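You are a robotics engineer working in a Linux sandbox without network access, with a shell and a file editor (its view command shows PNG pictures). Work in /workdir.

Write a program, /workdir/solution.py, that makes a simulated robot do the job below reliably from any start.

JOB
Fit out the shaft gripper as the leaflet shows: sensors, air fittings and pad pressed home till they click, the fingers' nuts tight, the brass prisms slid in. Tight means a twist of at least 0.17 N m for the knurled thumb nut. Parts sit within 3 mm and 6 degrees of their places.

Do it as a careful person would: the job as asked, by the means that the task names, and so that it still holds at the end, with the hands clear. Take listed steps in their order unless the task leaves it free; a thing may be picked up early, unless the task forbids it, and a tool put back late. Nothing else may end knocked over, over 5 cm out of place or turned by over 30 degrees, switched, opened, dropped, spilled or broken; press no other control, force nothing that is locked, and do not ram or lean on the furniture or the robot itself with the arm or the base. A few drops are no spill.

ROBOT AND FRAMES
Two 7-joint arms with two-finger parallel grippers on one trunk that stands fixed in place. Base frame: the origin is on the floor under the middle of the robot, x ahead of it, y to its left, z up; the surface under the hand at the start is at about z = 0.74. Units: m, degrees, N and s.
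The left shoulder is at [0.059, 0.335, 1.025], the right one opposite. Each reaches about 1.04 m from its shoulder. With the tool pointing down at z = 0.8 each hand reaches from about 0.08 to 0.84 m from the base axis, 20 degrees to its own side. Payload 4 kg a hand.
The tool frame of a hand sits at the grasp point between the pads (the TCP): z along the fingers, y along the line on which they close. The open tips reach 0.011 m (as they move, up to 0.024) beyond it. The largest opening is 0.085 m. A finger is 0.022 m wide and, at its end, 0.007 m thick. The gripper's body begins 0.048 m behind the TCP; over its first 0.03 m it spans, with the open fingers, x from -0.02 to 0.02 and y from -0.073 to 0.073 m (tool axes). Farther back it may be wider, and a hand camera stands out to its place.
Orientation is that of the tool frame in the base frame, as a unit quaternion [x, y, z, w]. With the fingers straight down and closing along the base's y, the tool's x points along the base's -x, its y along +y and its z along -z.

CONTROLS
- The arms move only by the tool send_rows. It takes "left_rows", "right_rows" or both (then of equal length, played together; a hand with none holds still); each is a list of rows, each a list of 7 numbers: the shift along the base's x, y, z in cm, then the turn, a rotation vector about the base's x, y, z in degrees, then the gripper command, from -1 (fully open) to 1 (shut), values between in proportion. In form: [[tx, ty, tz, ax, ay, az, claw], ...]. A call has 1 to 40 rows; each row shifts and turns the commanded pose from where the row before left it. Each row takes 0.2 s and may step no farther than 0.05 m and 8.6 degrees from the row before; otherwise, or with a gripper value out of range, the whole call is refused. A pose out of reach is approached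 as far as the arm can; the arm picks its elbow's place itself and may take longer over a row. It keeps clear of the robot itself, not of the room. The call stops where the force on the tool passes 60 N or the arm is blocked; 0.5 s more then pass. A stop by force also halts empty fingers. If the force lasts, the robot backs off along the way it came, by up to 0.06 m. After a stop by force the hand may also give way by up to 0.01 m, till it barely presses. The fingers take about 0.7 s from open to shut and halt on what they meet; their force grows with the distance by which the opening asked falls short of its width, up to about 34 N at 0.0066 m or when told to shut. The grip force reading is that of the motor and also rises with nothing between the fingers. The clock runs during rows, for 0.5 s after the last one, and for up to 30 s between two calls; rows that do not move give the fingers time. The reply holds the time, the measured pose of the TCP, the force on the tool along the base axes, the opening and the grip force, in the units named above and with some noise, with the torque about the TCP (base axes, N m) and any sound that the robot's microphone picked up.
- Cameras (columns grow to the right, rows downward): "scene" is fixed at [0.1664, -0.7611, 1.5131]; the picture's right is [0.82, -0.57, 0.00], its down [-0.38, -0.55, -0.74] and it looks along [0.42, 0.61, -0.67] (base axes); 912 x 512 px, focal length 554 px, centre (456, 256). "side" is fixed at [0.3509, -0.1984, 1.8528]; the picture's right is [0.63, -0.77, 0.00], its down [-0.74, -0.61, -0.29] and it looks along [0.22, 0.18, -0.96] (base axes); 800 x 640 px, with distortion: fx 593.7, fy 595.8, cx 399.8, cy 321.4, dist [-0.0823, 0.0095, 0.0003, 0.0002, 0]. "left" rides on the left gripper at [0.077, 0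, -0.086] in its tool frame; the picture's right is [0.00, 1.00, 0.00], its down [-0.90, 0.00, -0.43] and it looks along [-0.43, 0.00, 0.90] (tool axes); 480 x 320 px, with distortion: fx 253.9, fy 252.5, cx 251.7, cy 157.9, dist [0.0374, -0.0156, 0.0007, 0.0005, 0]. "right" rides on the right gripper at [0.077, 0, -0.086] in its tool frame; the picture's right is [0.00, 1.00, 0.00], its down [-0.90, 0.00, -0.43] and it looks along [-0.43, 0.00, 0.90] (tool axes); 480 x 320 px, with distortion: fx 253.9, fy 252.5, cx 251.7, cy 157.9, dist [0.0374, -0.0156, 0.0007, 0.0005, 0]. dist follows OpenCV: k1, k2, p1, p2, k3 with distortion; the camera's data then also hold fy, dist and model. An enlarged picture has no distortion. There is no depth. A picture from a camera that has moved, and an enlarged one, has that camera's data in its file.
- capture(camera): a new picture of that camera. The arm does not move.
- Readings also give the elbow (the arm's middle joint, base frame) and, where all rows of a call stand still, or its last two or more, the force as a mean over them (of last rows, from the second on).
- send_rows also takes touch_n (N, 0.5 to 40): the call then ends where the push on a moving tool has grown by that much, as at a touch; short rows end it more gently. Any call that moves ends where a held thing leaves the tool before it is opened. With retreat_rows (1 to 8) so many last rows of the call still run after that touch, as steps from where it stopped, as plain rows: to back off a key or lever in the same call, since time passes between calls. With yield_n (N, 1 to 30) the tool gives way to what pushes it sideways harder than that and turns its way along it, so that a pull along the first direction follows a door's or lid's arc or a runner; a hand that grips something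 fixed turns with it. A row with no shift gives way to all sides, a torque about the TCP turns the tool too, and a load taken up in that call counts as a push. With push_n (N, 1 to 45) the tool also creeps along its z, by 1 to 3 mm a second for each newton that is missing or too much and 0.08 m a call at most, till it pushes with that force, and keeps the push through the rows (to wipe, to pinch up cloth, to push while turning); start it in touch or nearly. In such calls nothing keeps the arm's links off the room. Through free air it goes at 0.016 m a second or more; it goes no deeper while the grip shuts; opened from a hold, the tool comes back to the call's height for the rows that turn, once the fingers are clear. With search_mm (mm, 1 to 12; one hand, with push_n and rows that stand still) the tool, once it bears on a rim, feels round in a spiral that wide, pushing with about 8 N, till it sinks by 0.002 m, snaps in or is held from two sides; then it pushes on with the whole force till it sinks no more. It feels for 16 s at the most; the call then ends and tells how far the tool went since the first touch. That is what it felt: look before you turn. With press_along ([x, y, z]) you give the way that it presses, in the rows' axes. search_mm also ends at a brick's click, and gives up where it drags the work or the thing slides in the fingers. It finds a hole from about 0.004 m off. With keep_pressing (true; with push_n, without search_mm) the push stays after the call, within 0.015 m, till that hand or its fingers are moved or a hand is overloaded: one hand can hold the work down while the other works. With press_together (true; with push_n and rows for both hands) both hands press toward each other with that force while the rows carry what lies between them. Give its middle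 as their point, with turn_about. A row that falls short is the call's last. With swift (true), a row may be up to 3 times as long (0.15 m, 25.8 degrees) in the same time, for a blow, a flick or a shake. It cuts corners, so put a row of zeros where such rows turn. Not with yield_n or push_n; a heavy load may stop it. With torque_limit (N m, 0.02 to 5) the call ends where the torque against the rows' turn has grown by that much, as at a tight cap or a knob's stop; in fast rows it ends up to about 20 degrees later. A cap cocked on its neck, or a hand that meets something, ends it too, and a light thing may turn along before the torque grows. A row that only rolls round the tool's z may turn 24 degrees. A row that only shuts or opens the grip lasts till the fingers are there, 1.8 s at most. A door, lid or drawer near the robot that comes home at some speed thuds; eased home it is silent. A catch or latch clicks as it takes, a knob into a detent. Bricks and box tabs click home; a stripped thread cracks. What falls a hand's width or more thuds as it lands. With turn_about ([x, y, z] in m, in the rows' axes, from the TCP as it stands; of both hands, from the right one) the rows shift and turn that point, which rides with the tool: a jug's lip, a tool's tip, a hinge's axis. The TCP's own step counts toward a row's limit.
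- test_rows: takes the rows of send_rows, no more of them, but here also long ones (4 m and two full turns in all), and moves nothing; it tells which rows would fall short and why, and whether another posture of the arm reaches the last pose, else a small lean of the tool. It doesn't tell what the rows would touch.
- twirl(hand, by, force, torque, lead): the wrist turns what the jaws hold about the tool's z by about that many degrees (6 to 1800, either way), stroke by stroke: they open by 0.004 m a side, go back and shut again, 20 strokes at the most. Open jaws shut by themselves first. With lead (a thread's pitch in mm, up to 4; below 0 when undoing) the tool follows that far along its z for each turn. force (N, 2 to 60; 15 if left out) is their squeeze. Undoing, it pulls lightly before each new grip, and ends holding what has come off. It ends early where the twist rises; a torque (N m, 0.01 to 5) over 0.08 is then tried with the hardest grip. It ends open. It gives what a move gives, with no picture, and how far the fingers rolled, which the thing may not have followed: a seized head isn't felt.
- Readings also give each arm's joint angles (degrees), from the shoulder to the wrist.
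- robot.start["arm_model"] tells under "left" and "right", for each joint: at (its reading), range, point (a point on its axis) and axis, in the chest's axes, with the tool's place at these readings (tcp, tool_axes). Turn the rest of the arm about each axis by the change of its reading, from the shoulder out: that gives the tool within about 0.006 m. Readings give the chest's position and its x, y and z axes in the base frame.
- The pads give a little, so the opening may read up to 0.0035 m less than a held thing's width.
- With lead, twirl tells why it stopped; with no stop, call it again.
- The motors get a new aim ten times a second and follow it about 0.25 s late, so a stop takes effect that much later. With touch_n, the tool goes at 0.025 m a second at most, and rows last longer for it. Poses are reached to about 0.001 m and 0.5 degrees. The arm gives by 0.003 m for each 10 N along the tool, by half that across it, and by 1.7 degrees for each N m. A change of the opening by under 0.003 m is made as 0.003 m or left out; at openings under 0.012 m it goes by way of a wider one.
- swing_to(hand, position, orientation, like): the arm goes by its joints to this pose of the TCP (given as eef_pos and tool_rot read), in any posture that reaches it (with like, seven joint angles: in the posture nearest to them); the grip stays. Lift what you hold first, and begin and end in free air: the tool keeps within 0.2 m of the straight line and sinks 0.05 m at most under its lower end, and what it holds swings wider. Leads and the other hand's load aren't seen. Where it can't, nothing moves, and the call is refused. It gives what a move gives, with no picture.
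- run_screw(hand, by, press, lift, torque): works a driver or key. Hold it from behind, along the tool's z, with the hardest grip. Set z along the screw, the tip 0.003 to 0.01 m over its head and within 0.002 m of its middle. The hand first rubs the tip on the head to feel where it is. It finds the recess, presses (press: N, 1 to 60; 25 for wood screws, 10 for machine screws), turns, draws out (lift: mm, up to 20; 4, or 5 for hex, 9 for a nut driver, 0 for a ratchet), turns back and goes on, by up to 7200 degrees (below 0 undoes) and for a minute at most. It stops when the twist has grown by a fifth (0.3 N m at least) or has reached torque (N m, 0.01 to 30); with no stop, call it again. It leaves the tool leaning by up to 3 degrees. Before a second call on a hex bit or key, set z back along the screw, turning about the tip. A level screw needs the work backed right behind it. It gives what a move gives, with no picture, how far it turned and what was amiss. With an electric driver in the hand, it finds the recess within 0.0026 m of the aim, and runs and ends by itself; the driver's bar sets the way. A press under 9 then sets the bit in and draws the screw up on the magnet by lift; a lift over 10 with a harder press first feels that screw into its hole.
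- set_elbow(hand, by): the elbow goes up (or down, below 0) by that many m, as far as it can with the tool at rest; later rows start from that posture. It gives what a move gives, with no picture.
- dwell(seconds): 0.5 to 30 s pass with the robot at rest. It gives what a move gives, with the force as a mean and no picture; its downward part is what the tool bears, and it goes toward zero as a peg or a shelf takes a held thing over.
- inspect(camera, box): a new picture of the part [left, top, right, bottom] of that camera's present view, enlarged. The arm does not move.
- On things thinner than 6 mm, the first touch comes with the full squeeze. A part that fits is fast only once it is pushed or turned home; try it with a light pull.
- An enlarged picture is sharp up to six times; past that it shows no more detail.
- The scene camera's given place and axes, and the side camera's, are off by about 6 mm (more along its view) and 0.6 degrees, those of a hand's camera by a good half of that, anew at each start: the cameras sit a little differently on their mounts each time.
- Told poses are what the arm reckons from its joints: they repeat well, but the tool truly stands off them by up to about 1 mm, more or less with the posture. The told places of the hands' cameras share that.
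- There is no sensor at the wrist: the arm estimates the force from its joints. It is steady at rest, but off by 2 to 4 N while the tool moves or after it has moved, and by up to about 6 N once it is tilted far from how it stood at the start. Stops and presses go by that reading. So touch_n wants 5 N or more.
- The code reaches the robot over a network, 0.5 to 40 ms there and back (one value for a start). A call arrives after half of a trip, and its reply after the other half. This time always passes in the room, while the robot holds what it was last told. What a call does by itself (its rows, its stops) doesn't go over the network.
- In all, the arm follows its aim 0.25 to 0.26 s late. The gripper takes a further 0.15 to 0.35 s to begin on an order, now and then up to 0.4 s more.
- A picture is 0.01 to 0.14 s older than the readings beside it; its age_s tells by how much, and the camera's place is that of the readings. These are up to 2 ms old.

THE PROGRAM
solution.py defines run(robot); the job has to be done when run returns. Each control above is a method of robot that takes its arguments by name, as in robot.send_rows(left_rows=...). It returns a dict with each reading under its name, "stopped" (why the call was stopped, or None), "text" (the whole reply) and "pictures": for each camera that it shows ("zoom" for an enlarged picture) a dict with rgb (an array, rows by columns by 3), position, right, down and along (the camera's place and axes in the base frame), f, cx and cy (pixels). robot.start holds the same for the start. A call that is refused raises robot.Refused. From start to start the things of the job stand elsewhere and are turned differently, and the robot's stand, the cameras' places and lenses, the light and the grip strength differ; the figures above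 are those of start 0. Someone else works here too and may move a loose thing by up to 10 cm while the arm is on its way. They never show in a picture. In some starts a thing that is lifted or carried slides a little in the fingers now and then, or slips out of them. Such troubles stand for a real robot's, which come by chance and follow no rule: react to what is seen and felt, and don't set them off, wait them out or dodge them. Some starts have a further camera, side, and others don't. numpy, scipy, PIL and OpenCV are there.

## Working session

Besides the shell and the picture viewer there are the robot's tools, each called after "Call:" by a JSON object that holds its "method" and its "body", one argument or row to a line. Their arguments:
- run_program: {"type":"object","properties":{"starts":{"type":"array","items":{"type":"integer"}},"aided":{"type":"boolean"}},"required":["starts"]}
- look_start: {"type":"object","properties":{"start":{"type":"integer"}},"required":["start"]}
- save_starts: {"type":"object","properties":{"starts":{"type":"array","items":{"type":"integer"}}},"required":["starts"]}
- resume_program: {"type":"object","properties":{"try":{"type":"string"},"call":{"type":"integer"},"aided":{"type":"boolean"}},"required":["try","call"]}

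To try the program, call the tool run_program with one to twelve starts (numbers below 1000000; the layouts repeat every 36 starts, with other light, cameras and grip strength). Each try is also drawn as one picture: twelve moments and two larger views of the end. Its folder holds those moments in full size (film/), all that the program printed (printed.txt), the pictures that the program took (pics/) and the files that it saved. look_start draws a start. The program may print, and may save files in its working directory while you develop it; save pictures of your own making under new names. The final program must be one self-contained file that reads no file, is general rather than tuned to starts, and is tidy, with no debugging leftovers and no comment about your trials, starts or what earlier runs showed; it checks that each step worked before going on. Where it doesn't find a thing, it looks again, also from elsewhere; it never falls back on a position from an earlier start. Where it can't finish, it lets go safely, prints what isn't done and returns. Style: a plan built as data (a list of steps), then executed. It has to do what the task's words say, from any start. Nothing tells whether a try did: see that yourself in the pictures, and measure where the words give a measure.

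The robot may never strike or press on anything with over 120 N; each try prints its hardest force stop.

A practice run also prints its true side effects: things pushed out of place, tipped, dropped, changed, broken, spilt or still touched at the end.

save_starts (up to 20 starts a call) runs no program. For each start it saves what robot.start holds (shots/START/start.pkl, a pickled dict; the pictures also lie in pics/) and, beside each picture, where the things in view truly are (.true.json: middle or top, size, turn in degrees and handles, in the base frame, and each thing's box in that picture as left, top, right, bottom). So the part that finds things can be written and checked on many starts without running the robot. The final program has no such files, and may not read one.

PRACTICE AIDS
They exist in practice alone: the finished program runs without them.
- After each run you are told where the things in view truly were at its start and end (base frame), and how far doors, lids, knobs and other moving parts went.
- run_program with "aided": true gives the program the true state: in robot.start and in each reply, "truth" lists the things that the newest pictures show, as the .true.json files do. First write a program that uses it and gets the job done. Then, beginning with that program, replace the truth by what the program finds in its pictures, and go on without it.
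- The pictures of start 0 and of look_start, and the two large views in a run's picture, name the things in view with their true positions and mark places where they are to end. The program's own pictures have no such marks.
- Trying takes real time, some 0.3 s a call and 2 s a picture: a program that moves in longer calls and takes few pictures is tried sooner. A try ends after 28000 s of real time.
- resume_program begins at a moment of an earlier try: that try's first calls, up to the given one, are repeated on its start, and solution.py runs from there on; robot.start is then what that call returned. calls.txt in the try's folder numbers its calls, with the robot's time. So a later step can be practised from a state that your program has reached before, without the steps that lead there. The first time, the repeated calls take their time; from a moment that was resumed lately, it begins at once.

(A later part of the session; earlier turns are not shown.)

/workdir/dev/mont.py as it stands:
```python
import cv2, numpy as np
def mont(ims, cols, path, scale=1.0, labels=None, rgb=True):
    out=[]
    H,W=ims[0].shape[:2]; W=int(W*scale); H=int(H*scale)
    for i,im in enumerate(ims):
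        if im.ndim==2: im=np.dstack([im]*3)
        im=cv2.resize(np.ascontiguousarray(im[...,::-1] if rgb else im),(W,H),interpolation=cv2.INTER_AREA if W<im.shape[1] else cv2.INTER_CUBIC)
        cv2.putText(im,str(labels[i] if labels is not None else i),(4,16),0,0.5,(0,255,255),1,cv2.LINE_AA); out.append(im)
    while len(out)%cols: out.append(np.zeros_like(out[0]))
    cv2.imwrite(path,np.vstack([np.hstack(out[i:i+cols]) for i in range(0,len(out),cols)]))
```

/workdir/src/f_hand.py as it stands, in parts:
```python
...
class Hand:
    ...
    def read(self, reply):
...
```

```bash
cd /workdir; cat src/d_fit.py src/e_find.py
```

```text
# ---------------------------------------------------------------- pictures, and shapes fitted to their edges

class View:
    """An undistorted picture of a hand's camera, with the tool's pose and the jaws' opening at that time."""

    def __init__(self, picture, tool, camera_in_tool, opening):
        self.rgb = np.asarray(picture["rgb"], np.float32)
        self.f = float(picture["f"])
        self.centre = np.array([picture["cx"], picture["cy"]]) - 0.5
        self.tool, self.opening = tool, opening
        self.camera = tool @ camera_in_tool
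        self.eye = self.camera[:3, 3]
        self.covers = [(JAW_WITH_LINKS, tool @ jaw) for jaw in jaw_poses(opening)]
        self.maps = None
        self._blurred = {}

    def lighten(self):
        """Drops what can be worked out again."""
        self.rgb, self.maps, self._blurred = np.uint8(self.rgb), None, {}

    def pixels(self, in_camera):
        return self.f * in_camera[..., :2] / np.maximum(in_camera[..., 2:], 0.01) + self.centre

    def project(self, points):
        return self.pixels(apply(inverse(self.camera), points))

    def inside(self, pixels, border=2.0):
        return ((pixels > border) & (pixels < np.array(self.rgb.shape[1::-1]) - 1 - border)).all(-1)

    def on_level(self, pixels, z):
        rays = np.c_[(np.atleast_2d(pixels) - self.centre) / self.f, np.ones(len(np.atleast_2d(pixels)))]
        rays = rays @ self.camera[:3, :3].T
        return self.eye + rays * ((z - self.eye[2]) / np.minimum(rays[:, 2:], -0.05))

    def colours(self, pixels, blur=0.6):
        if blur not in self._blurred:
            self._blurred[blur] = cv2.GaussianBlur(self.rgb, (0, 0), blur)
        return lookup(self._blurred[blur], pixels)

    def covered(self, covers=()):
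        """The pixels that the jaws and the given things take up."""
        mask = np.zeros(self.rgb.shape[:2], np.uint8)
        for shape, T in self.covers + list(covers):
            for solid in shape.solids:
                outline = cv2.convexHull(np.round(self.project(apply(T, solid.corners))).astype(np.int32))
                cv2.fillConvexPoly(mask, outline, 1)
        return cv2.dilate(mask, np.ones((5, 5))) > 0

    def unhidden(self, points, covers=()):
        """Which points of the base frame are in the picture and not behind the jaws or the given things."""
        free = self.inside(self.project(points))
        for shape, T in list(self.covers) + list(covers):
            to_shape = inverse(T)
            test = np.flatnonzero(free)
            free[test] = ~shape.hides(apply(to_shape, self.eye), apply(to_shape, points[test]), 0.7 * MM)
        return free


def lookup(image, pixels):
    """The picture's values at fractional pixels, an array of any shape with 2 as its last size."""
    flat_pixels = pixels.reshape(-1, 2).astype(np.float32)
    count = len(flat_pixels)
    grid = np.zeros(((count // 1024 + 1) * 1024, 2), np.float32)
    grid[:count] = flat_pixels
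    values = cv2.remap(image, grid.reshape(-1, 1024, 2), None, cv2.INTER_LINEAR, borderMode=cv2.BORDER_REPLICATE)
    return values.reshape(-1, *image.shape[2:])[:count].reshape(pixels.shape[:-1] + image.shape[2:])


class Matches:
    """For the visible edges of a shape, the nearest clear edges of a picture."""

    def __init__(self, view, shape, in_camera, reach, covers=()):
        samples = shape.edges_seen_from(inverse(in_camera)[:3, 3])
        in_sight = view.unhidden(apply(view.camera @ in_camera, samples[:, :3]), covers)
        samples, self.in_sight = samples[in_sight], in_sight.sum() / max(len(in_sight), 1)
        self.view, self.points = view, samples[:, :3]
        self.scale = view.f * MM / max(apply(in_camera, shape.middle)[2], 0.05)
        at = view.pixels(apply(in_camera, self.points))
        run = view.pixels(apply(in_camera, self.points + 0.1 * MM * samples[:, 3:])) - at
        self.length = np.linalg.norm(run, axis=1) * shape.spacing / (0.1 * MM)
        tangent = unit(run)
        self.normal = tangent[:, ::-1] * (1, -1)
        self.reach = float(np.clip(reach * self.scale, 2.0, 60.0))
        steps = np.arange(-int(self.reach) - 2, int(self.reach) + 3)
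        line = at[:, None] + steps[:, None] * self.normal[:, None]
        colour = sum(view.colours(line + s * tangent[:, None]) for s in (-1.5, 0, 1.5)) / 3
        slope = np.linalg.norm(colour[:, 2:] - colour[:, :-2], axis=-1)
        contrast = slope / (colour[:, 1:-1].mean(-1) + 60)
        peak = (slope[:, 1:-1] >= slope[:, :-2]) & (slope[:, 1:-1] > slope[:, 2:])
        clear = np.clip((contrast[:, 1:-1] - 0.04) / 0.16, 0, 1) * peak
        merit = (clear + 0.3 * contrast[:, 1:-1] * peak) * np.exp(-(steps[2:-2] / self.reach) ** 2)
        k, rows = merit.argmax(1), np.arange(len(at))
        before, top, after = slope[rows, k], slope[rows, k + 1], slope[rows, k + 2]
        fraction = np.clip(0.5 * (after - before) / np.maximum(2 * top - before - after, 1e-6), -0.5, 0.5)
        self.offset = steps[2:-2][k] + fraction
        self.target = at + self.offset[:, None] * self.normal
        self.clear = clear[rows, k]

    def residuals(self, in_camera):
        return ((self.view.pixels(apply(in_camera, self.points)) - self.target) * self.normal).sum(1)

    def weights(self, residuals, tight):
        spread = max(0.6, self.reach * tight)
        return self.clear * np.minimum(self.length / 8, 1) / (spread ** 2 + residuals ** 2)

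    def support(self):
        """The share of the visible edges, by length, that the picture bears out."""
        near = np.exp(-(self.offset / max(1.2, 0.3 * self.scale)) ** 2)
        return float((np.minimum(3 * self.clear, 1) * near) @ self.length / max(self.length.sum(), 1.0))


def support_of(matches):
    return float(np.average([m.support() for m in matches], weights=[m.in_sight + 0.01 for m in matches]))


def fit_edges(sightings, poses_of, sigma, reaches, start=None):
    """Finds the numbers x that lay shapes on the pictures' edges.

    sightings lists (view, shape, things that may hide it); poses_of(x) gives each shape's pose in its camera;
    sigma is how far each number may stray from 0; reaches (mm) is how far each round looks for an edge.
    """
    sigma = np.asarray(sigma, float)
    x = np.zeros(len(sigma)) if start is None else np.array(start, float)
    for reach in reaches:
        matches = [Matches(view, shape, T, reach, covers) for (view, shape, covers), T in zip(sightings, poses_of(x))]

        def residuals(at):
            return np.concatenate([m.residuals(T) for m, T in zip(matches, poses_of(at))])

        r = residuals(x)
        J = np.stack([(residuals(x + d) - r) / 1e-3 for d in np.diag(sigma * 1e-3)], axis=1)
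        cuts = np.cumsum([len(m.points) for m in matches])[:-1]
        step = np.zeros(len(x))
        for tight in (1.0, 0.5, 0.25, 0.15, 0.15):
            w = np.concatenate([m.weights(e, tight) for m, e in zip(matches, np.split(r + J @ step, cuts))])
            step = -np.linalg.solve(J.T @ (J * w[:, None]) + np.eye(len(x)), J.T @ (w * r) + x / sigma)
        x = x + step * sigma
    return x, [Matches(view, shape, T, reaches[-1], covers) for (view, shape, covers), T in zip(sightings, poses_of(x))]


# ---------------------------------------------------------------- finding things in a picture

def colour_maps(view):
    """For each colour of the kit, how well each pixel has it (0 to 1)."""
    if view.maps is None:
        rgb = cv2.GaussianBlur(view.rgb, (0, 0), 0.7)
        hue, sat, value = cv2.split(cv2.cvtColor(rgb / 255, cv2.COLOR_RGB2HSV))
        greenness = (rgb[..., 1] - rgb[..., 0]) / (rgb[..., 1] + 10)

        def tint(low, high, saturation):
            off = np.abs(wrap(hue - (low + high) / 2)) - (high - low) / 2
            return ramp(off, 5, 0) * ramp(sat, saturation - 0.1, saturation) * ramp(value, 0.08, 0.14)

        green = tint(85, 190, 0.12) * ramp(greenness, 0.04, 0.1)
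        light = value / (np.median(value[green > 0.5]) if (green > 0.5).mean() > 0.1 else 0.55)
        plain = ramp(sat * value, 0.2, 0.12)
        view.maps = {
            "green": green,
            "red": tint(-22, 9, 0.42),
            "orange": tint(10, 32, 0.45),
            "brown": tint(10, 40, 0.3) * ramp(light, 1.6, 1.3),
            "wood": tint(20, 45, 0.25),
            "brass": np.maximum(tint(37, 75, 0.32), ramp(value, 0.88, 0.96)),
            "blue": tint(200, 245, 0.4),
            "black": plain * np.maximum(ramp(light, 0.42, 0.3), ramp(light, 0.85, 0.7) * ramp(greenness, 0.12, 0.06)),
            "metal": plain * ramp(light, 0.6, 0.8) * ramp(greenness, 0.11, 0.06)}
    return view.maps


def coloured_spots(view, T, skin, covers):
    """Pixels at which a surface should show a telling colour, and those colours. Upright metal mirrors the bench."""
    rows, colours = skin
    points = apply(T, rows[:, :3])
    telling = (colours != "steel") & ((colours != "metal") | (rows[:, 3:] @ T[2, :3] > 0.8))
    telling &= view.unhidden(points, covers)
    return view.project(points[telling]), colours[telling]


def colour_agreement(view, shape, T, covers):
    pixels, colours = coloured_spots(view, T, shape.skin_seen_from(apply(inverse(T), view.eye)), covers)
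    maps = colour_maps(view)
    return (sum(lookup(maps[c], pixels[colours == c]).sum() for c in set(colours)) + 1) / (len(colours) + 2)


def depth_inside(mask):
    return cv2.distanceTransform(np.uint8(mask), cv2.DIST_L2, 5)


def unexplained(view, known, widest):
    """The pixels that belong neither to the jaws, nor to known things, nor to something over widest pixels across."""
    wide = depth_inside((colour_maps(view)["green"] < 0.4) & ~(view.covered(known) ^ view.covered())) > widest / 2
    return ~view.covered(known) & (depth_inside(~wide) > widest / 2 + 2)


def changed(view, earlier, known):
    """The pixels that show something new since an earlier picture from the same place, known things apart."""
    pixels = np.dstack(np.indices(view.rgb.shape[:2])[::-1])
    then = earlier.project(view.on_level(pixels.reshape(-1, 2), TABLE_Z)).reshape(pixels.shape)
    gain = np.log((view.colours(pixels, 1.0) + 20) / (earlier.colours(then, 1.0) + 20.0))
    gain -= np.median(gain, axis=(0, 1))
    new = (np.abs(gain.mean(-1)) + 2 * np.ptp(gain, axis=-1) > 0.25) & (colour_maps(view)["green"] < 0.6)
    return cv2.morphologyEx(np.uint8(new & earlier.inside(then) & ~view.covered(known)), cv2.MORPH_OPEN, np.ones((3, 3))) > 0


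def blobs(view, mask, z, smallest, largest):
    """Where the patches of a mask are, taken at height z, the largest first; sizes are areas in m^2."""
    count, _, stats, middles = cv2.connectedComponentsWithStats(np.uint8(mask))
    places = view.on_level(middles[1:], z) if count > 1 else np.zeros((0, 3))
    areas = stats[1:, cv2.CC_STAT_AREA] * (apply(inverse(view.camera), places)[:, 2] / view.f) ** 2
    wanted = (areas > smallest) & (areas < largest) & view.inside(middles[1:], 15)
    return places[wanted][np.argsort(-areas[wanted])]


class Matcher:
    """Slides a shape's outline and colours over a picture, shrunk to about a pixel a millimetre at one place."""

    def __init__(self, view, shape, place, radius, pixel):
        self.view, self.shape = view, shape
        per_metre = view.f / max(apply(inverse(view.camera), place)[2], 0.05)
        self.shrink = min(1.0, 1 / (per_metre * pixel))
        self.span = max(1, int(radius * per_metre * self.shrink))
        rgb = cv2.GaussianBlur(self._small(view.rgb), (0, 0), 0.6)
        gy, gx = np.gradient(rgb, axis=(0, 1)) / (rgb.mean(2, keepdims=True) + 60)
        xx, xy, yy = (gx * gx).sum(2), (gx * gy).sum(2), (gy * gy).sum(2)
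        strength, angle = ramp(np.sqrt(xx + yy), 0.02, 0.09), 0.5 * np.arctan2(2 * xy, xx - yy)
        maps = {c: self._small(m) for c, m in colour_maps(view).items()}
        for k in range(12):
            response = (strength * np.cos(angle - k * np.pi / 12) ** 8).astype(np.float32)
            maps[k] = cv2.GaussianBlur(cv2.dilate(response, np.ones((3, 3))), (0, 0), 1.0)
        self.layer = {key: i for i, key in enumerate(maps)}
        self.windows = np.lib.stride_tricks.sliding_window_view(
            np.array([np.pad(m, self.span + 1) for m in maps.values()]), (2 * self.span + 1,) * 2, axis=(1, 2))
        self.aspect = cache(lambda eye: (shape.edges_seen_from(np.array(eye), 3), shape.skin_seen_from(np.array(eye))))

    def _small(self, image):
        return cv2.resize(np.float32(image), None, fx=self.shrink, fy=self.shrink, interpolation=cv2.INTER_AREA)

    def _slide(self, pixels, keys, count):
        chosen = np.linspace(0, len(keys) - 1, min(count, len(keys))).astype(int)
        u, v = ((pixels[chosen] + 0.5) * self.shrink).astype(int).T + 1
        return self.windows[[self.layer[key] for key in keys[chosen]], v, u].sum(0) / max(len(chosen), count / 4)

    def eye_for(self, T):
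        return tuple(np.round(apply(inverse(T), self.view.eye), 4))

    def best_shift(self, T, covers):
        """How well the shape in this pose matches at best, and the pixel where its middle then is."""
        view = self.view
        samples, skin = self.aspect(self.eye_for(T))
        samples = samples[view.unhidden(apply(T, samples[:, :3]), covers)]
        at = view.project(apply(T, samples[:, :3]))
        run = view.project(apply(T, samples[:, :3] + MM * samples[:, 3:])) - at
        directions = np.round(np.arctan2(run[:, 0], -run[:, 1]) * 12 / np.pi).astype(int) % 12
        score = self._slide(at, directions, 120) + 0.6 * self._slide(*coloured_spots(view, T, skin, covers), 60)
        v, u = np.unravel_index(score.argmax(), score.shape)
        return score[v, u], view.project(apply(T, self.shape.middle)) + (np.array([u, v]) - self.span) / self.shrink


@dataclass
class Found:
    pose: np.ndarray
    support: float      # the share of its visible edges that the pictures bear out
    colour: float       # the share of its visible surface that has the right colour
    in_sight: float     # the share of its edges that nothing hides
    length: float       # that of its visible edges, mm

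    @property
    def score(self):
        return self.support * min(1.0, 0.3 + self.colour)

    @property
    def evidence(self):
        return (self.score - 0.35) * self.length


def best_of(fits):
    return max(fits, key=lambda found: found.score, default=NOTHING)


NOTHING = Found(np.eye(4), 0.0, 0.0, 0.0, 0.0)
SURE, LIKELY, PASSABLE, FAINT = 0.62, 0.48, 0.4, 0.33
ON_BENCH = (0.01, 0.01, 0.0004, 0.01, 0.01, 8)
ON_SOMETHING = (0.005, 0.005, 0.005, 0.01, 0.01, 5)
FREE = (0.005, 0.005, 0.005, 5, 5, 5)


def refine(views, shape, T, sigma, reaches, covers=(), axes=None):
    """Fits one thing to pictures. sigma: how far it may shift (m) and turn (degrees) along the given axes."""
    frame = pose(apply(T, shape.middle))
    if axes is not None:
        frame[:3, :3] = axes[:3, :3]
    in_frame = inverse(frame) @ T

    def moved(x):
        return frame @ pose(x[:3], x[3:]) @ in_frame

    x, matches = fit_edges([(v, shape, covers) for v in views],
                           lambda x: [inverse(v.camera) @ moved(x) for v in views], sigma, reaches)
    return Found(moved(x), support_of(matches),
                 float(np.mean([colour_agreement(v, shape, moved(x), covers) for v in views])),
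                 float(np.mean([m.in_sight for m in matches])), sum(m.length.sum() / m.scale for m in matches))


def best_matches(view, shape, attitudes, place, radius, covers, count, pixel):
    """The poses near a place in which a shape matches best. attitudes are those it may have, apart from x and y."""
    sight = view.project(place)
    if not view.inside(sight):
        return []

    def put(T, pixel_of_middle):
        middle = apply(T, shape.middle)
        return shifted(T, view.on_level(pixel_of_middle, middle[2])[0] - middle)

    matcher = Matcher(view, shape, place, radius, pixel)
    by_aspect = {}
    for _, at, T in sorted(((*matcher.best_shift(put(T, sight), covers), T) for T in attitudes), key=lambda r: -r[0]):
        by_aspect.setdefault(matcher.eye_for(put(T, sight)), put(T, at))
    return list(by_aspect.values())[:count]


def recognise(view, shape, attitudes, place, radius, covers=(), sigma=ON_BENCH, pixel=MM):
    reaches = np.array([3, 2, 1.2, 0.8, 0.6]) * pixel / MM
    return best_of(refine([view], shape, T, sigma, reaches, covers)
                   for T in best_matches(view, shape, attitudes, place, radius, covers, 3, pixel))


def all_round(T, step):
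    return [flat(0, 0, 0, yaw) @ T for yaw in np.arange(0, 359.9, step)]


def spot_body(view):
    """Where the body's four bright slides on their dark deck show best: its pose, up to a half turn."""
    cell, z = 0.004, TABLE_Z + SLIDE_TOP * MM
    xs, ys = np.arange(0.2, 1.1, cell), np.arange(-0.7, 0.7, cell)
    grid = np.stack([*np.meshgrid(xs, ys, indexing="ij"), np.full((len(xs), len(ys)), z)], axis=-1)
    maps, pixels = colour_maps(view), view.project(grid)
    contrast = (maps["metal"] - maps["black"]) * ~view.covered()
    plan_view = np.float32(lookup(np.float32(contrast), pixels) * view.inside(pixels))
    local = np.stack(np.meshgrid(*[np.arange(-34, 35) * cell] * 2, [0], indexing="ij"), axis=-1)[:, :, 0]
    best = (-1.0, None)
    for yaw in range(-90, 90, 3):
        x, y = np.abs(apply(flat(0, 0, 0, -yaw), local) / MM).transpose(2, 0, 1)[:2]
        pattern = np.float32(2.0 * ((x > 20) & (x < 52) & (y > 30) & (y < 112)) - ((x < 58) & (y < 118)))
        _, score, _, (j, i) = cv2.minMaxLoc(cv2.matchTemplate(plan_view, pattern, cv2.TM_CCORR))
        score /= np.abs(pattern).sum()
        if score > best[0]:
            best = (score, flat(xs[i + 34], ys[j + 34], TABLE_Z, yaw))
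    return best[1]


# ---------------------------------------------------------------- finding a part that may lie any way up

@cache
def any_way_up(is_round):
    spins = {tilt: 1 if is_round else max(1, round(24 * np.sin(np.radians(tilt)))) for tilt in range(0, 181, 15)}
    return [T for tilt, count in spins.items() for spin in all_round(np.eye(4), 360 / count)
            for T in all_round(pose(rotvec=(0, tilt, 0)) @ spin, 15)]


def sunk(shape, T, things):
    """How deep a shape would be in the bench or in other things; below 0 it would float."""
    points = apply(T, shape.skin[0][::3, :3])
    depths = [other.depth_of(apply(inverse(P), points)) for other, P in things
              if norm(apply(P, other.middle) - apply(T, shape.middle)) < other.radius + shape.radius]
    return max([TABLE_Z - points[:, 2].min()] + depths)


def levelled(kind, T):
    """A part's pose, turned about its middle to the nearest attitude in which it rests on something level."""
    ups = [(T @ turn)[:3, :3] @ rest[2, :3] for turn in kind.alike for rest in rests_of(kind)]
    up = max(ups, key=lambda u: u[2])
    if kind.round:
        axis, tilt = T[:3, 2], angle_between(up, T[:3, 2])
        return turned(T, unit(np.cross(UP, axis)) * (tilt - tilt_of(T)), apply(T, kind.shape.middle))
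    return turned(T, least_turn(up, UP), apply(T, kind.shape.middle))


def locate(views, kind, places, covers):
    """The best fit to several pictures of a part near one of some places."""
    shape = kind.shape
    pixel, reaches = shape.radius / 16, np.array([3, 2, 1.5, 1, 0.6])
    covers = [(other, T) for other, T in covers if norm(T[:3, 3] - places[0]) < other.radius + 0.12]

    def likeliest(fits, deepest):
        return sorted((f for f in fits if sunk(shape, f.pose, covers) < deepest), key=lambda f: -f.evidence)

    def jointly(poses, sigma=FREE):
        return (likeliest((refine(views, shape, T, sigma, reaches, covers) for T in poses), 0.005) + [NOTHING])[0]

    starts = []
    for view in views:
        guesses = []
        for place in places:
            there = [pose(place, least_turn(UP, view.eye - place)) @ T @ pose(-shape.middle) for T in any_way_up(kind.round)]
            guesses += best_matches(view, shape, there, place, shape.radius + 0.005, (), 10 + len(there) // 200, pixel)
        for fit in likeliest((refine([view], shape, T, FREE, reaches * pixel / MM, covers) for T in guesses), 0.03)[:3]:
            ray = unit(apply(fit.pose, shape.middle) - view.eye)
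            starts += [shifted(T, depth * MM * ray) for T in (fit.pose, levelled(kind, fit.pose)) for depth in range(-40, 41, 4)]
    best = jointly(T for T in starts if -0.008 < sunk(shape, T, covers) < 0.006)
    if best is NOTHING:
        return best
    best = jointly(turned(best.pose, (x, y, 0), apply(best.pose, shape.middle)) for x in (-8, 0, 8) for y in (-8, 0, 8))
    level = levelled(kind, best.pose)
    lowered = raised(level, TABLE_Z - apply(level, shape.corners)[:, 2].min())
    simpler = jointly([lowered], ON_BENCH), jointly([level], ON_SOMETHING)
    return next((fit for fit in simpler if fit.score > best.score - 0.04), best)
```

```bash
cd /workdir/dev; cat t_give.py; cat t_tw.py; cat hook.py; cat full.py; cat lib.py; ls; ls ../runs | tail -30
```

```text
import pickle,glob,re,sys,numpy as np
from scipy.spatial.transform import Rotation as Ro
np.set_printoptions(suppress=True,precision=2,linewidth=200)
for d in sorted(glob.glob('/workdir/runs/'+sys.argv[1]+'*')):
    C=pickle.load(open(d+'/log.pkl','rb'))[4]; L=open(d+'/printed.txt').read()
    st=re.findall(r'\[(\d+) .*stroke (\w+) (\d+) (\d+)',L); tw=re.findall(r'\[(\d+) .*twists \[(.*?)\]',L); line=[]
    for (a,h,n,lean),(b,t) in zip(st,tw):
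        t=np.array(t.split(),float); cs=C[int(a):int(b)]
        cmd=Ro.from_quat(cs[0][2][h+'_tool_rot']); G={'slow':[],'open':[],'free':[]}
        for n_,k,r in cs[1:]:
            rows=np.array(k[h+'_rows'])
            for w in rows: cmd=Ro.from_rotvec(w[3:6],degrees=True)*cmd
            e=(Ro.from_quat(r[h+'_tool_rot'])*cmd.inv()).as_rotvec(degrees=True)[2]
            if rows[-1,5]<-.3: G['open' if rows[0,6]<.9 else 'slow' if rows[-1,5]>-2 else 'free'].append(e)
            if rows[0,6]>.9: g=r[h+'_gripper_force']
        line.append('%s tq %.2f give %.2f (free %.2f, sd %.2f)'%(h[0],t.mean(),(np.mean(G['slow'])-np.mean(G['open']))/1.7,(np.mean(G['free'][:60])-np.mean(G['open']))/1.7,np.std(G['slow'])/1.7))
    print(d[-2:],'%.0f'%g,' | '.join(line))
import pickle,glob,re,sys,numpy as np
np.set_printoptions(suppress=True,precision=2,linewidth=200)
for d in sorted(glob.glob('/workdir/runs/'+sys.argv[1]+'*')):
    C=pickle.load(open(d+'/log.pkl','rb'))[4]; L=open(d+'/printed.txt').read()
    st=re.findall(r'\[(\d+) .*stroke (\w+) (\d+) (\d+)',L); tw=re.findall(r'\[(\d+) .*twists \[(.*)\]',L)
    for (a,h,n,lean),(b,t) in zip(st,tw):
        t=np.array(t.split(),float); cs=C[int(a):int(b)]
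        g=[r[h+'_gripper_force'] for n_,k,r in cs if n_=='send_rows' and k[h+'_rows'][-1][6]>.99]
        o=[r[h+'_opening'] for n_,k,r in cs if n_=='send_rows' and k[h+'_rows'][-1][6]>.99]
        F=np.array([r[h+'_wrist_force'] for n_,k,r in cs[-16:-10]]).mean(0)-np.array([r[h+'_wrist_force'] for n_,k,r in cs[-8:-2]]).mean(0)
        print(d[-2:],a,h[0],n,lean,'grip %.0f'%np.mean(g),'op %.1f'%(1000*np.mean(o)),'tw %.2f'%t.mean(),len(t),F)

# ---- dev hooks
import pickle, time, traceback, sys
np.set_printoptions(suppress=True,linewidth=200,precision=3)
LOG=[]; KEPT=[]; SNAPS=[]; CALLS=[]; NOW=[0.]
def note(*a): print(f'[{len(CALLS)} {NOW[0]:.0f}s p{len(LOG)}]',*a,flush=True)
def keep(*a): KEPT.append(a)
class Spy:
    def __init__(s,r): s._r=r
    def __getattr__(s,n):
        f=getattr(s._r,n)
        if n in('start','Refused'): return f
        def g(**k):
            r=f(**k); NOW[0]=r.get('time_s',NOW[0]); CALLS.append((n,k,{a:b for a,b in r.items() if a not in('pictures','text')}))
            if r.get('heard'): note('HEARD',r['heard'])
            if r.get('stopped') and 'as much as was asked' not in r['stopped']: note('STOPPED',r['stopped'][:150])
            return r
        return g
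_look=Hand.look
def look(self,*a,**k):
    v=_look(self,*a,**k); v.n=len(LOG)
    LOG.append((self.name,dict(f=v.f,cx=v.centre[0]+.5,cy=v.centre[1]+.5),v.tool,v.opening,self.camera_in_tool)); return v
Hand.look=look
def state(W):
    return dict(call=len(CALLS),pic=len(LOG),body=W.body,body_for={h.name:b for h,b in W.body_for.items()},holder=W.holder,loose=[(t.kind.name,t.pose,t.score) for t in W.loose],
        fitted={PLAN.index(s):T for s,T in W.fitted.items()},hand=W.hand and W.hand.name,claw={h.name:h.claw for h in W.hands},bare=W.bare,foreign=W.foreign,mount={h.name:h.mount_error for h in W.hands})
def dump(W):
    SNAPS.append(state(W)); pickle.dump((LOG,SNAPS[-1],SNAPS,KEPT,CALLS),open('log.pkl','wb'))
def restore(W,path,i=None):
    d=pickle.load(open(path,'rb')); st=d[1] if i is None else d[2][i]
    K={k.name:k for k in KINDS}
    W.body=st['body']; W.holder=st['holder']; W.bare,W.foreign=st['bare'],st['foreign']
    W.loose=[Thing(K[n],T,s) for n,T,s in st['loose']]; W.fitted={PLAN[i]:T for i,T in st['fitted'].items()}; W.hand=next(h for h in W.hands if h.name==st['hand'])
    base=(W.bare,W.foreign); W.map_bench=lambda:None
    for h in W.hands: h.claw=st['claw'][h.name]
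    for h in W.hands: h.mount_error=st['mount'][h.name]; W.body_for[h]=st['body_for'][h.name]
def delta(A,B): 
    D=inverse(A)@B; return np.round(np.r_[D[:3,3]*1000,Rotation.from_matrix(D[:3,:3]).as_rotvec(degrees=True)],1)+0
def wdelta(A,B): return np.round(np.r_[(B[:3,3]-A[:3,3])*1000,turn_between(A,B)],1)+0
_search=Workplace.search
def search(self,kind,near):
    p=len(LOG); keep('search',p,kind.name,near,state(self))
    r=_search(self,kind,near)
    note('SEARCH',kind.name,r,'pics',p,len(LOG),*((np.round(apply(inverse(self.body),self.loose[-1].middle),3),round(tilt_of(self.loose[-1].pose)),round(self.loose[-1].score,2)) if r else ()))
    return r
Workplace.search=search
def run(robot):
    W=Fitter(Spy(robot)); to_do=list(PLAN)
    try:
        if W.persist(W.survey):
            dump(W); note('FOUND',[sum(t.kind is k for t in W.loose) for k in KINDS])
            while to_do and W.persist(W.advance,to_do[0]): to_do.pop(0); dump(W)
        W.persist(W.stand_clear)
    except Exception: traceback.print_exc(file=sys.stdout)
    note('FAILED' if to_do else 'ALLDONE',len(to_do))
    dump(W); print(' '*3000)
import os
os.environ['OMP_NUM_THREADS']=os.environ['OPENBLAS_NUM_THREADS']='1'
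import pickle, time, glob, json, sys
exec(compile(''.join(open(f).read() for f in sorted(glob.glob('/workdir/src/[a-y]_*.py'))),'all','exec'))
from mont import mont
np.set_printoptions(suppress=True,linewidth=200,precision=3)
def draw(view,items,scale=1,covers=()):
    im=np.ascontiguousarray(view.rgb.astype(np.uint8)); im=cv2.resize(im,None,fx=scale,fy=scale,interpolation=cv2.INTER_CUBIC)
    for shape,T in items:
        s=shape.edges_seen_from(apply(inverse(T),view.camera[:3,3])); P=apply(T,s[:,:3]); P=P[view.unhidden(P,covers)]; p=(view.project(P)+.5)*scale-.5
        for u,v in np.round(p).astype(int):
            if 0<=u<im.shape[1] and 0<=v<im.shape[0]: im[v,u]=(255,0,255)
    return im
def truth(s):
    seen={}
    for f in glob.glob(f'/workdir/shots/{s}/pics/*.true.json'):
        for t in json.load(open(f))['things']: seen[(t['name'],tuple(t['centre']))]=t
    return list(seen.values())
def note(*a): print(*a)
def keep(*a): pass
def delta(A,B): 
    D=inverse(A)@B; return np.round(np.r_[D[:3,3]*1000,Rotation.from_matrix(D[:3,:3]).as_rotvec(degrees=True)],1)+0
def wdelta(A,B): return np.round(np.r_[(B[:3,3]-A[:3,3])*1000,turn_between(A,B)],1)+0
KN={k.name:k for k in KINDS}
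class Run:
    def __init__(s,r):
        s.d=glob.glob(f'/workdir/runs/{r}')[0]; s.LOG,_,s.SNAPS,s.KEPT,s.CALLS=pickle.load(open(s.d+'/log.pkl','rb'))
        s.fs=sorted(glob.glob(s.d+'/pics/*_zoom.png'),key=lambda f:int(os.path.basename(f).split('_')[0]))
    def view(s,n):
        h,p,tool,op,cam=s.LOG[n]; return View(dict(p,rgb=cv2.imread(s.fs[n])[...,::-1].copy()),tool,cam,op)
class FakeRobot:
    class Refused(Exception): pass
    start={f'{h}_{k}':v for h in('left','right') for k,v in dict(eef_pos=(.4,0,1),tool_rot=(0,1,0,0),opening=.085,wrist_force=(0,0,0),ft_torque=(0,0,0)).items()}
    start.update({h+'_joint angles':[0]*7 for h in('left','right')})
    def capture(s,camera): return {'pictures':{camera:dict(rgb=np.zeros((320,480,3)),f=253.9,cx=251.7,cy=157.9)}}
def world(st):
    W=Fitter(FakeRobot())
    W.body=st['body']; W.holder=st['holder']; W.bare,W.foreign=st['bare'],st['foreign']
    W.loose=[Thing(KN[n],T,s) for n,T,s in st['loose']]; W.fitted={PLAN[i]:T for i,T in st['fitted'].items()}
    return W
L
ba0.py
base0.py
blk.py
bodies.pkl
body3.txt
body_fit.pkl
brief.py
calls.py
drop.py
ed.py
full.py
hook.py
lg.py
lib.py
meas.py
meas_body.py
meas_body2.py
meas_body3.py
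meas_parts.py
mont.py
o1.txt
o2.txt
sh.py
t1.py
t2.py
t3.py
t4.py
t5.py
t6.py
t7.py
t8.py
t9.py
t_bv.py
t_cal.py
t_chg.py
t_elb.py
t_false.py
t_find.py
t_give.py
t_grip.py
t_held.py
t_keys.py
t_lay.py
t_left.py
t_loc.py
t_map.py
t_noplan.py
t_nut.py
t_plan.py
t_post.py
t_sens.py
t_tq.py
t_tw.py
t_x.py
tri.py
018_start20
019_start21
019_start22
019_start23
019_start24
020_start25
020_start26
020_start27
020_start28
020_start29
020_start30
021_start31
021_start32
021_start33
021_start34
021_start35
021_start39
022_start52
022_start53
022_start54
022_start55
022_start56
022_start57
022_start58
022_start59
022_start60
022_start61
023_start53
023_start55
023_start59
```

```bash
cd /workdir/dev; python t_give.py 022; cat > t_z.py <<'E'
import pickle,glob,re,sys,numpy as np
from scipy.spatial.transform import Rotation as Ro
np.set_printoptions(suppress=True,precision=2,linewidth=200)
d=glob.glob('/workdir/runs/'+sys.argv[1]+'*')[0]
C=pickle.load(open(d+'/log.pkl','rb'))[4]; L=open(d+'/printed.txt').read()
st=re.findall(r'\[(\d+) .*stroke (\w+) (\d+) (\d+)',L); tw=re.findall(r'\[(\d+) .*twists \[(.*?)\]',L)
(a,h,n,lean),(b,t)=list(zip(st,tw))[int(sys.argv[2])]
print(a,h,n,lean,b,t)
cs=C[int(a):int(b)]
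cmd=Ro.from_quat(cs[0][2][h+'_tool_rot']); p=np.array(cs[0][2][h+'_eef_pos']); p0=p.copy()
for n_,k,r in cs[1:]:
    rows=np.array(k[h+'_rows'])
    for w in rows: cmd=Ro.from_rotvec(w[3:6],degrees=True)*cmd; p=p+w[:3]/100
    e=(Ro.from_quat(r[h+'_tool_rot'])*cmd.inv()).as_rotvec(degrees=True)
    print(len(rows),'shut' if rows[0,6]>.9 else 'open','%6.1f'%rows[:,5].sum(),'cmd',(p-p0)*1000,'err',(r[h+'_eef_pos']-p)*1000,e,'F',np.array(r[h+'_wrist_force']),'tq',r[h+'_ft_torque'][2],'t',r['time_s'])
E
python t_z.py 022_start59 0 | head -70
```

```text
52 40 l tq 0.21 give 0.29 (free 0.02, sd 0.09) | r tq 0.18 give 0.28 (free 0.01, sd 0.10) | l tq 0.22 give 0.29 (free -0.01, sd 0.08) | r tq 0.19 give 0.29 (free 0.02, sd 0.09)
53 28 l tq 0.18 give 0.28 (free 0.00, sd 0.09) | r tq 0.24 give 0.31 (free 0.03, sd 0.07) | r tq 0.24 give 0.22 (free 0.05, sd 0.10) | l tq 0.01 give 0.07 (free 0.40, sd 0.08) | l tq 0.10 give 0.15 (free -0.01, sd 0.14) | l tq 0.17 give 0.25 (free -0.02, sd 0.09)
54 38 l tq 0.17 give 0.22 (free 0.06, sd 0.09) | r tq 0.17 give 0.24 (free -0.00, sd 0.09) | l tq 0.22 give 0.22 (free 0.05, sd 0.08) | l tq 0.19 give 0.22 (free -0.03, sd 0.10)
55 41 l tq 0.32 give 0.36 (free 0.04, sd 0.11) | r tq 0.31 give 0.33 (free 0.00, sd 0.08) | r tq 0.25 give 0.40 (free -0.06, sd 0.10) | r tq 0.37 give 0.33 (free 0.10, sd 0.09)
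56 41 l tq 0.27 give 0.27 (free -0.03, sd 0.10) | r tq 0.21 give 0.28 (free -0.02, sd 0.08) | l tq 0.21 give 0.27 (free -0.03, sd 0.09) | l tq 0.25 give 0.30 (free 0.01, sd 0.09)
57 35 l tq 0.20 give 0.32 (free -0.01, sd 0.09) | r tq 0.20 give 0.27 (free -0.01, sd 0.07) | l tq 0.29 give 0.29 (free 0.05, sd 0.09) | l tq 0.22 give 0.27 (free -0.03, sd 0.09)
58 31 r tq 0.24 give 0.27 (free -0.04, sd 0.09) | r tq 0.22 give 0.27 (free 0.06, sd 0.08) | l tq 0.22 give 0.25 (free 0.06, sd 0.09) | r tq 0.19 give 0.25 (free 0.14, sd 0.10)
59 37 l tq 0.20 give 0.31 (free -0.04, sd 0.09) | r tq 0.22 give 0.23 (free -0.07, sd 0.06) | l tq 0.00 give 0.08 (free 0.31, sd 0.07) | l tq 0.17 give 0.23 (free 0.09, sd 0.12) | l tq 0.17 give 0.25 (free 0.08, sd 0.13) | l tq 0.14 give 0.26 (free 0.27, sd 0.12) | l tq 0.17 give 0.28 (free 0.33, sd 0.09) | l tq 0.20 give 0.29 (free 0.06, sd 0.08)
60 40 l tq 0.23 give 0.20 (free -0.02, sd 0.12) | r tq 0.18 give 0.22 (free -0.01, sd 0.11) | r tq 0.18 give 0.25 (free 0.00, sd 0.10) | r tq 0.19 give 0.22 (free 0.03, sd 0.08)
61 30 l tq 0.23 give 0.33 (free -0.02, sd 0.05) | r tq 0.21 give 0.24 (free -0.03, sd 0.09) | l tq 0.20 give 0.29 (free 0.01, sd 0.09) | r tq 0.21 give 0.22 (free 0.03, sd 0.10)
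369 left 7 0 504 0.133 0.263
1 shut    0.0 cmd [0. 0. 0.] err [0.4 0.5 0. ] [-0.04 -0.11  0.  ] F [2.5 0.4 0.5] tq -0.06 t 441.3
12 shut  -90.1 cmd [-0.34  0.42 -2.23] err [0.14 0.08 2.03] [-0.06 -0.06 -0.33] F [ 0.8 -0.8  4.6] tq -0.04 t 444.3
1 open    0.0 cmd [-0.34  0.42 -2.23] err [-0.36  0.08 -0.47] [-0.    0.09  0.04] F [ 1.2 -1.3  2. ] tq -0.03 t 445.9
15 open   90.0 cmd [0.43 0.83 0.24] err [-0.43  0.27  0.16] [-0.4   0.13 -0.03] F [ 0.3 -0.8  0.3] tq 0.01 t 449.5
1 shut    0.0 cmd [0.43 0.83 0.24] err [-0.53  0.17  0.36] [-0.4   0.13 -0.03] F [-0.2 -1.2  0.8] tq 0.0 t 450.8
12 shut  -89.9 cmd [ 0.59  0.75 -2.84] err [-0.69  0.15  3.24] [0.17 0.3  0.11] F [-0.3  0.3  4.3] tq 0.03 t 453.8
1 open    0.0 cmd [ 0.59  0.75 -2.84] err [-0.69  0.15  3.34] [0.17 0.3  0.11] F [ 1.5  0.  -0.2] tq 0.01 t 455.7
15 open   89.9 cmd [ 0.76  0.76 -3.82] err [0.54 0.64 0.12] [-0.25  0.28  0.09] F [0.6 1.3 0.8] tq -0.14 t 459.2
1 shut    0.0 cmd [ 0.76  0.76 -3.82] err [-0.36 -0.26  0.42] [-0.25  0.28  0.05] F [-0.5 -0.3  0.7] tq -0.12 t 460.4
12 shut  -89.9 cmd [ 0.42  1.18 -3.15] err [-0.72 -0.38 -0.55] [-0.02  0.38 -0.07] F [ 0.1 -1.1  0.5] tq -0.08 t 463.3
1 open    0.0 cmd [ 0.42  1.18 -3.15] err [-0.42  0.42  0.55] [-0.02  0.38 -0.07] F [1.  1.3 0.4] tq -0.07 t 464.8
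15 open   90.1 cmd [ 0.49  0.49 -1.27] err [-0.09  0.11 -0.33] [-0.44  0.13 -0.13] F [1.7 0.1 0.3] tq 0.0 t 468.3
1 shut    0.0 cmd [ 0.49  0.49 -1.27] err [ 0.01  0.21 -0.23] [-0.44  0.13 -0.13] F [1.8 0.1 0.5] tq 0.0 t 469.5
12 shut  -89.9 cmd [ 0.05  0.71 -2.75] err [-0.15  0.09  1.15] [-0.08  0.35  0.01] F [ 1.  -0.7  3.5] tq -0.03 t 472.4
1 open    0.0 cmd [ 0.05  0.71 -2.75] err [-0.25  0.09  0.15] [-0.08  0.35 -0.24] F [1.4 0.3 1.2] tq -0.1 t 473.9
15 open   90.1 cmd [ 0.31  0.83 -1.13] err [0.19 0.27 0.33] [-0.12  0.19 -0.3 ] F [1.3 0.3 0.3] tq 0.02 t 477.4
1 shut    0.0 cmd [ 0.31  0.83 -1.13] err [-0.01 -0.03  0.53] [-0.11  0.19  0.21] F [ 1.  -0.4  0.6] tq 0.04 t 478.6
12 shut  -90.4 cmd [ 0.08  0.94 -3.76] err [0.02 0.06 2.96] [ 0.04  0.18 -0.27] F [0.4 0.8 4.2] tq 0.12 t 481.6
1 open    0.0 cmd [ 0.08  0.94 -3.76] err [0.02 0.06 3.06] [ 0.08  0.07 -0.16] F [ 2.   0.5 -0.5] tq 0.1 t 483.4
15 open   90.4 cmd [ 0.04  0.86 -4.29] err [0.36 0.14 0.29] [-0.28  0.17 -0.08] F [1.2 0.6 1.4] tq 0.11 t 487.0
1 shut    0.0 cmd [ 0.04  0.86 -4.29] err [ 0.16 -0.06  0.39] [-0.39  0.21 -0.08] F [0.7 0.1 1.7] tq 0.13 t 488.1
12 shut  -90.1 cmd [-0.09  0.97 -3.87] err [ 0.29 -0.17 -0.13] [0.05 0.19 0.06] F [1.3 1.2 1.7] tq -0.02 t 491.1
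1 open    0.0 cmd [-0.09  0.97 -3.87] err [ 0.29 -0.17 -0.23] [0.05 0.19 0.06] F [1.6 1.5 1.5] tq 0.01 t 492.2
15 open   89.9 cmd [-0.23  1.09 -1.25] err [ 0.13  0.51 -0.25] [-0.26  0.2   0.05] F [ 1.3 -0.3  0.6] tq 0.04 t 495.8
1 shut    0.0 cmd [-0.23  1.09 -1.25] err [-0.17  0.31 -0.05] [-0.26  0.2   0.05] F [ 0.8 -0.8  0.9] tq 0.05 t 496.9
12 shut  -90.0 cmd [ 0.23  0.6  -3.68] err [0.17 0.8  2.18] [0.13 0.11 0.08] F [-0.2  0.8  4.6] tq -0.04 t 499.9
1 open    0.0 cmd [ 0.23  0.6  -3.68] err [ 0.17  0.5  -0.12] [0.13 0.11 0.08] F [1.2 0.1 1.7] tq -0.02 t 501.0
15 open   90.0 cmd [-0.1   0.42 -1.61] err [-0.2   0.68 -0.09] [-0.25  0.07 -0.2 ] F [1.7 1.2 0.7] tq -0.12 t 504.6
1 shut    0.0 cmd [-0.1   0.42 -1.61] err [-0.1   0.78  0.01] [-0.19 -0.08 -0.09] F [1.8 1.2 0.7] tq -0.1 t 505.7
12 shut  -89.8 cmd [ 0.16  0.14 -3.99] err [0.04 0.96 2.29] [ 0.01 -0.02  0.05] F [0.6 0.2 4.3] tq -0.03 t 508.7
1 open    0.0 cmd [ 0.16  0.14 -3.99] err [-0.16  0.46 -0.01] [ 0.07  0.13 -0.05] F [1.7 0.7 0.3] tq -0.01 t 509.8
15 open   90.0 cmd [ 0.23  0.45 -1.96] err [0.07 0.65 0.26] [-0.02  0.03  0.03] F [ 1.2  1.  -0.2] tq 0.03 t 513.4
1 shut    0.0 cmd [ 0.23  0.45 -1.96] err [-0.23  0.35  0.16] [-0.13  0.07  0.03] F [ 0.1  0.7 -0.4] tq 0.06 t 514.5
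12 shut  -90.1 cmd [ 0.29  0.57 -4.39] err [-0.29  0.33  2.49] [-0.04  0.09 -0.19] F [ 0.1 -0.4  2.3] tq -0.03 t 517.5
1 open    0.0 cmd [ 0.29  0.57 -4.39] err [ 0.01  0.43 -0.01] [-0.04  0.09 -0.19] F [ 1.8 -0.4  0.1] tq -0.03 t 518.6
15 open   90.2 cmd [ 0.06  0.48 -2.22] err [0.14 0.92 0.12] [-0.3   0.05 -0.36] F [1.  0.7 0.7] tq -0.11 t 522.2
1 shut    0.0 cmd [ 0.06  0.48 -2.22] err [-0.26  0.52  0.32] [-0.4   0.09  0.26] F [1.5 0.8 1. ] tq -0.09 t 523.3
12 shut  -90.4 cmd [ 0.32  0.4  -4.8 ] err [-0.12  0.5   2.7 ] [ 0.14  0.3  -0.06] F [0.9 1.6 3.3] tq -0.03 t 526.3
1 open    0.0 cmd [ 0.32  0.4  -4.8 ] err [-0.02  0.5   0.2 ] [ 0.14  0.3  -0.06] F [2.5 0.9 0.6] tq -0.01 t 527.4
15 open   90.3 cmd [ 0.08  0.41 -2.68] err [-0.08  0.49 -0.42] [-0.3   0.14  0.02] F [2.1 1.3 0.4] tq 0.1 t 531.0
1 shut    0.0 cmd [ 0.08  0.41 -2.68] err [-0.08  0.49 -0.22] [-0.3   0.14  0.02] F [1.9 1.2 0.7] tq 0.12 t 532.3
12 shut  -90.1 cmd [ 0.15  0.43 -4.51] err [-0.25  0.47  1.41] [ 0.03  0.25 -0.31] F [1.1 1.  3.8] tq -0.05 t 535.3
1 open    0.0 cmd [ 0.15  0.43 -4.51] err [-0.35  0.37  0.41] [ 0.03  0.25 -0.31] F [1.6 1.3 0.9] tq -0.06 t 536.4
15 open   90.3 cmd [ 0.41  0.55 -3.14] err [-0.21  0.55 -0.06] [0.15 0.11 0.04] F [ 1.1  0.9 -0.7] tq 0.01 t 540.0
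1 shut    0.0 cmd [ 0.41  0.55 -3.14] err [-0.41  0.25  0.24] [0.05 0.15 0.04] F [0.4 0.3 0.1] tq 0.01 t 541.1
12 shut  -90.3 cmd [ 0.48  0.66 -5.22] err [-0.48  0.44  2.12] [-0.25  0.03 -0.18] F [ 0.7 -1.7  4.6] tq -0.08 t 544.1
1 open    0.0 cmd [ 0.48  0.66 -5.22] err [ 0.12  1.44 -0.18] [-0.19  0.18 -0.18] F [1.5 0.3 1.6] tq -0.05 t 545.0
15 open   90.2 cmd [-0.06 -0.52 -2.8 ] err [-0.34  0.82  0.3 ] [-0.2   0.06  0.01] F [1.6 0.5 0.9] tq -0.06 t 548.6
1 shut    0.0 cmd [-0.06 -0.52 -2.8 ] err [0.16 1.32 0.6 ] [-0.14 -0.09  0.01] F [2.7 1.9 1. ] tq -0.05 t 549.9
12 shut  -90.2 cmd [-0.09 -0.41 -5.83] err [-0.21  1.11  3.43] [ 0.15 -0.14  0.15] F [0.5 2.4 4.8] tq 0.04 t 552.9
1 open    0.0 cmd [-0.09 -0.41 -5.83] err [-0.31  1.01  3.23] [ 0.15 -0.14  0.15] F [1.1 0.8 0.2] tq 0.05 t 554.4
15 open   89.9 cmd [ 0.37 -0.09 -6.45] err [0.23 0.59 0.35] [-0.01  0.09 -0.13] F [1.5 0.3 0.8] tq -0.01 t 558.0
1 shut    0.0 cmd [ 0.37 -0.09 -6.45] err [0.03 0.39 0.45] [-0.18  0.28 -0.13] F [0.5 0.4 1.3] tq 0.0 t 559.1
12 shut  -89.7 cmd [ 0.03  0.52 -5.93] err [-0.23  0.38  0.03] [-0.23  0.22 -0.35] F [-0.1 -2.   1.5] tq 0.11 t 562.1
1 open    0.0 cmd [ 0.03  0.52 -5.93] err [ 0.27  1.48 -0.17] [-0.08  0.16 -0.09] F [2.3 0.1 0.9] tq 0.09 t 563.2
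15 open   90.0 cmd [-0.2  -0.56 -3.31] err [0.1  0.96 0.81] [-0.22  0.07 -0.26] F [ 1.3 -0.3  1.3] tq -0.13 t 566.8
1 shut    0.0 cmd [-0.2  -0.56 -3.31] err [0.5  1.36 1.01] [-0.11  0.03  0.36] F [2.2 0.6 0.9] tq -0.08 t 567.9
12 shut  -90.4 cmd [-0.44 -0.44 -6.74] err [0.44 1.24 4.24] [-0.04 -0.04 -0.01] F [0.2 2.4 7.2] tq 0.07 t 570.9
1 open    0.0 cmd [-0.44 -0.44 -6.74] err [0.44 1.24 4.14] [-0.08  0.07 -0.01] F [0.9 0.2 1.3] tq 0.05 t 572.5
15 open   90.4 cmd [-0.37 -0.33 -7.87] err [-0.23  1.33  0.37] [-0.28  0.01 -0.18] F [ 0.5 -0.3  0.8] tq -0.04 t 576.0
1 shut    0.0 cmd [-0.37 -0.33 -7.87] err [0.17 1.73 0.57] [-0.18 -0.04 -0.18] F [1.4 0.  0.8] tq -0.01 t 577.1
12 shut  -89.8 cmd [-0.11 -0.81 -6.55] err [ 0.41  1.91 -0.65] [0.11 0.11 0.07] F [ 2.   3.5 -2.5] tq -0.07 t 580.1
1 open    0.0 cmd [-0.11 -0.81 -6.55] err [0.11 1.01 0.35] [0.11 0.11 0.07] F [ 0.3  1.3 -0.6] tq -0.05 t 581.2
15 open   89.8 cmd [-0.04 -0.1  -4.33] err [0.24 0.6  0.73] [-0.11  0.11 -0.1 ] F [1.2 1.7 0. ] tq -0.04 t 584.8
1 shut    0.0 cmd [-0.04 -0.1  -4.33] err [0.34 0.8  0.83] [-0.11  0.11 -0.1 ] F [ 1.4  1.6 -0.1] tq -0.01 t 586.0
12 shut  -89.8 cmd [-0.28  0.12 -7.06] err [0.08 0.68 3.36] [-0.04  0.17 -0.07] F [-0.1  1.5  5.1] tq 0.16 t 588.9
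1 open    0.0 cmd [-0.28  0.12 -7.06] err [0.08 0.68 3.26] [-0.04  0.17 -0.07] F [0.9 1.1 0.3] tq 0.15 t 590.5
15 open   90.0 cmd [-0.02  0.24 -7.49] err [0.12 0.46 0.99] [-0.19  0.22  0.28] F [0.4 0.5 0.8] tq 0.07 t 594.0
1 shut    0.0 cmd [-0.02  0.24 -7.49] err [0.12 0.46 1.19] [-0.19  0.22 -0.24] F [0.4 0.8 0.9] tq 0.1 t 595.2
```

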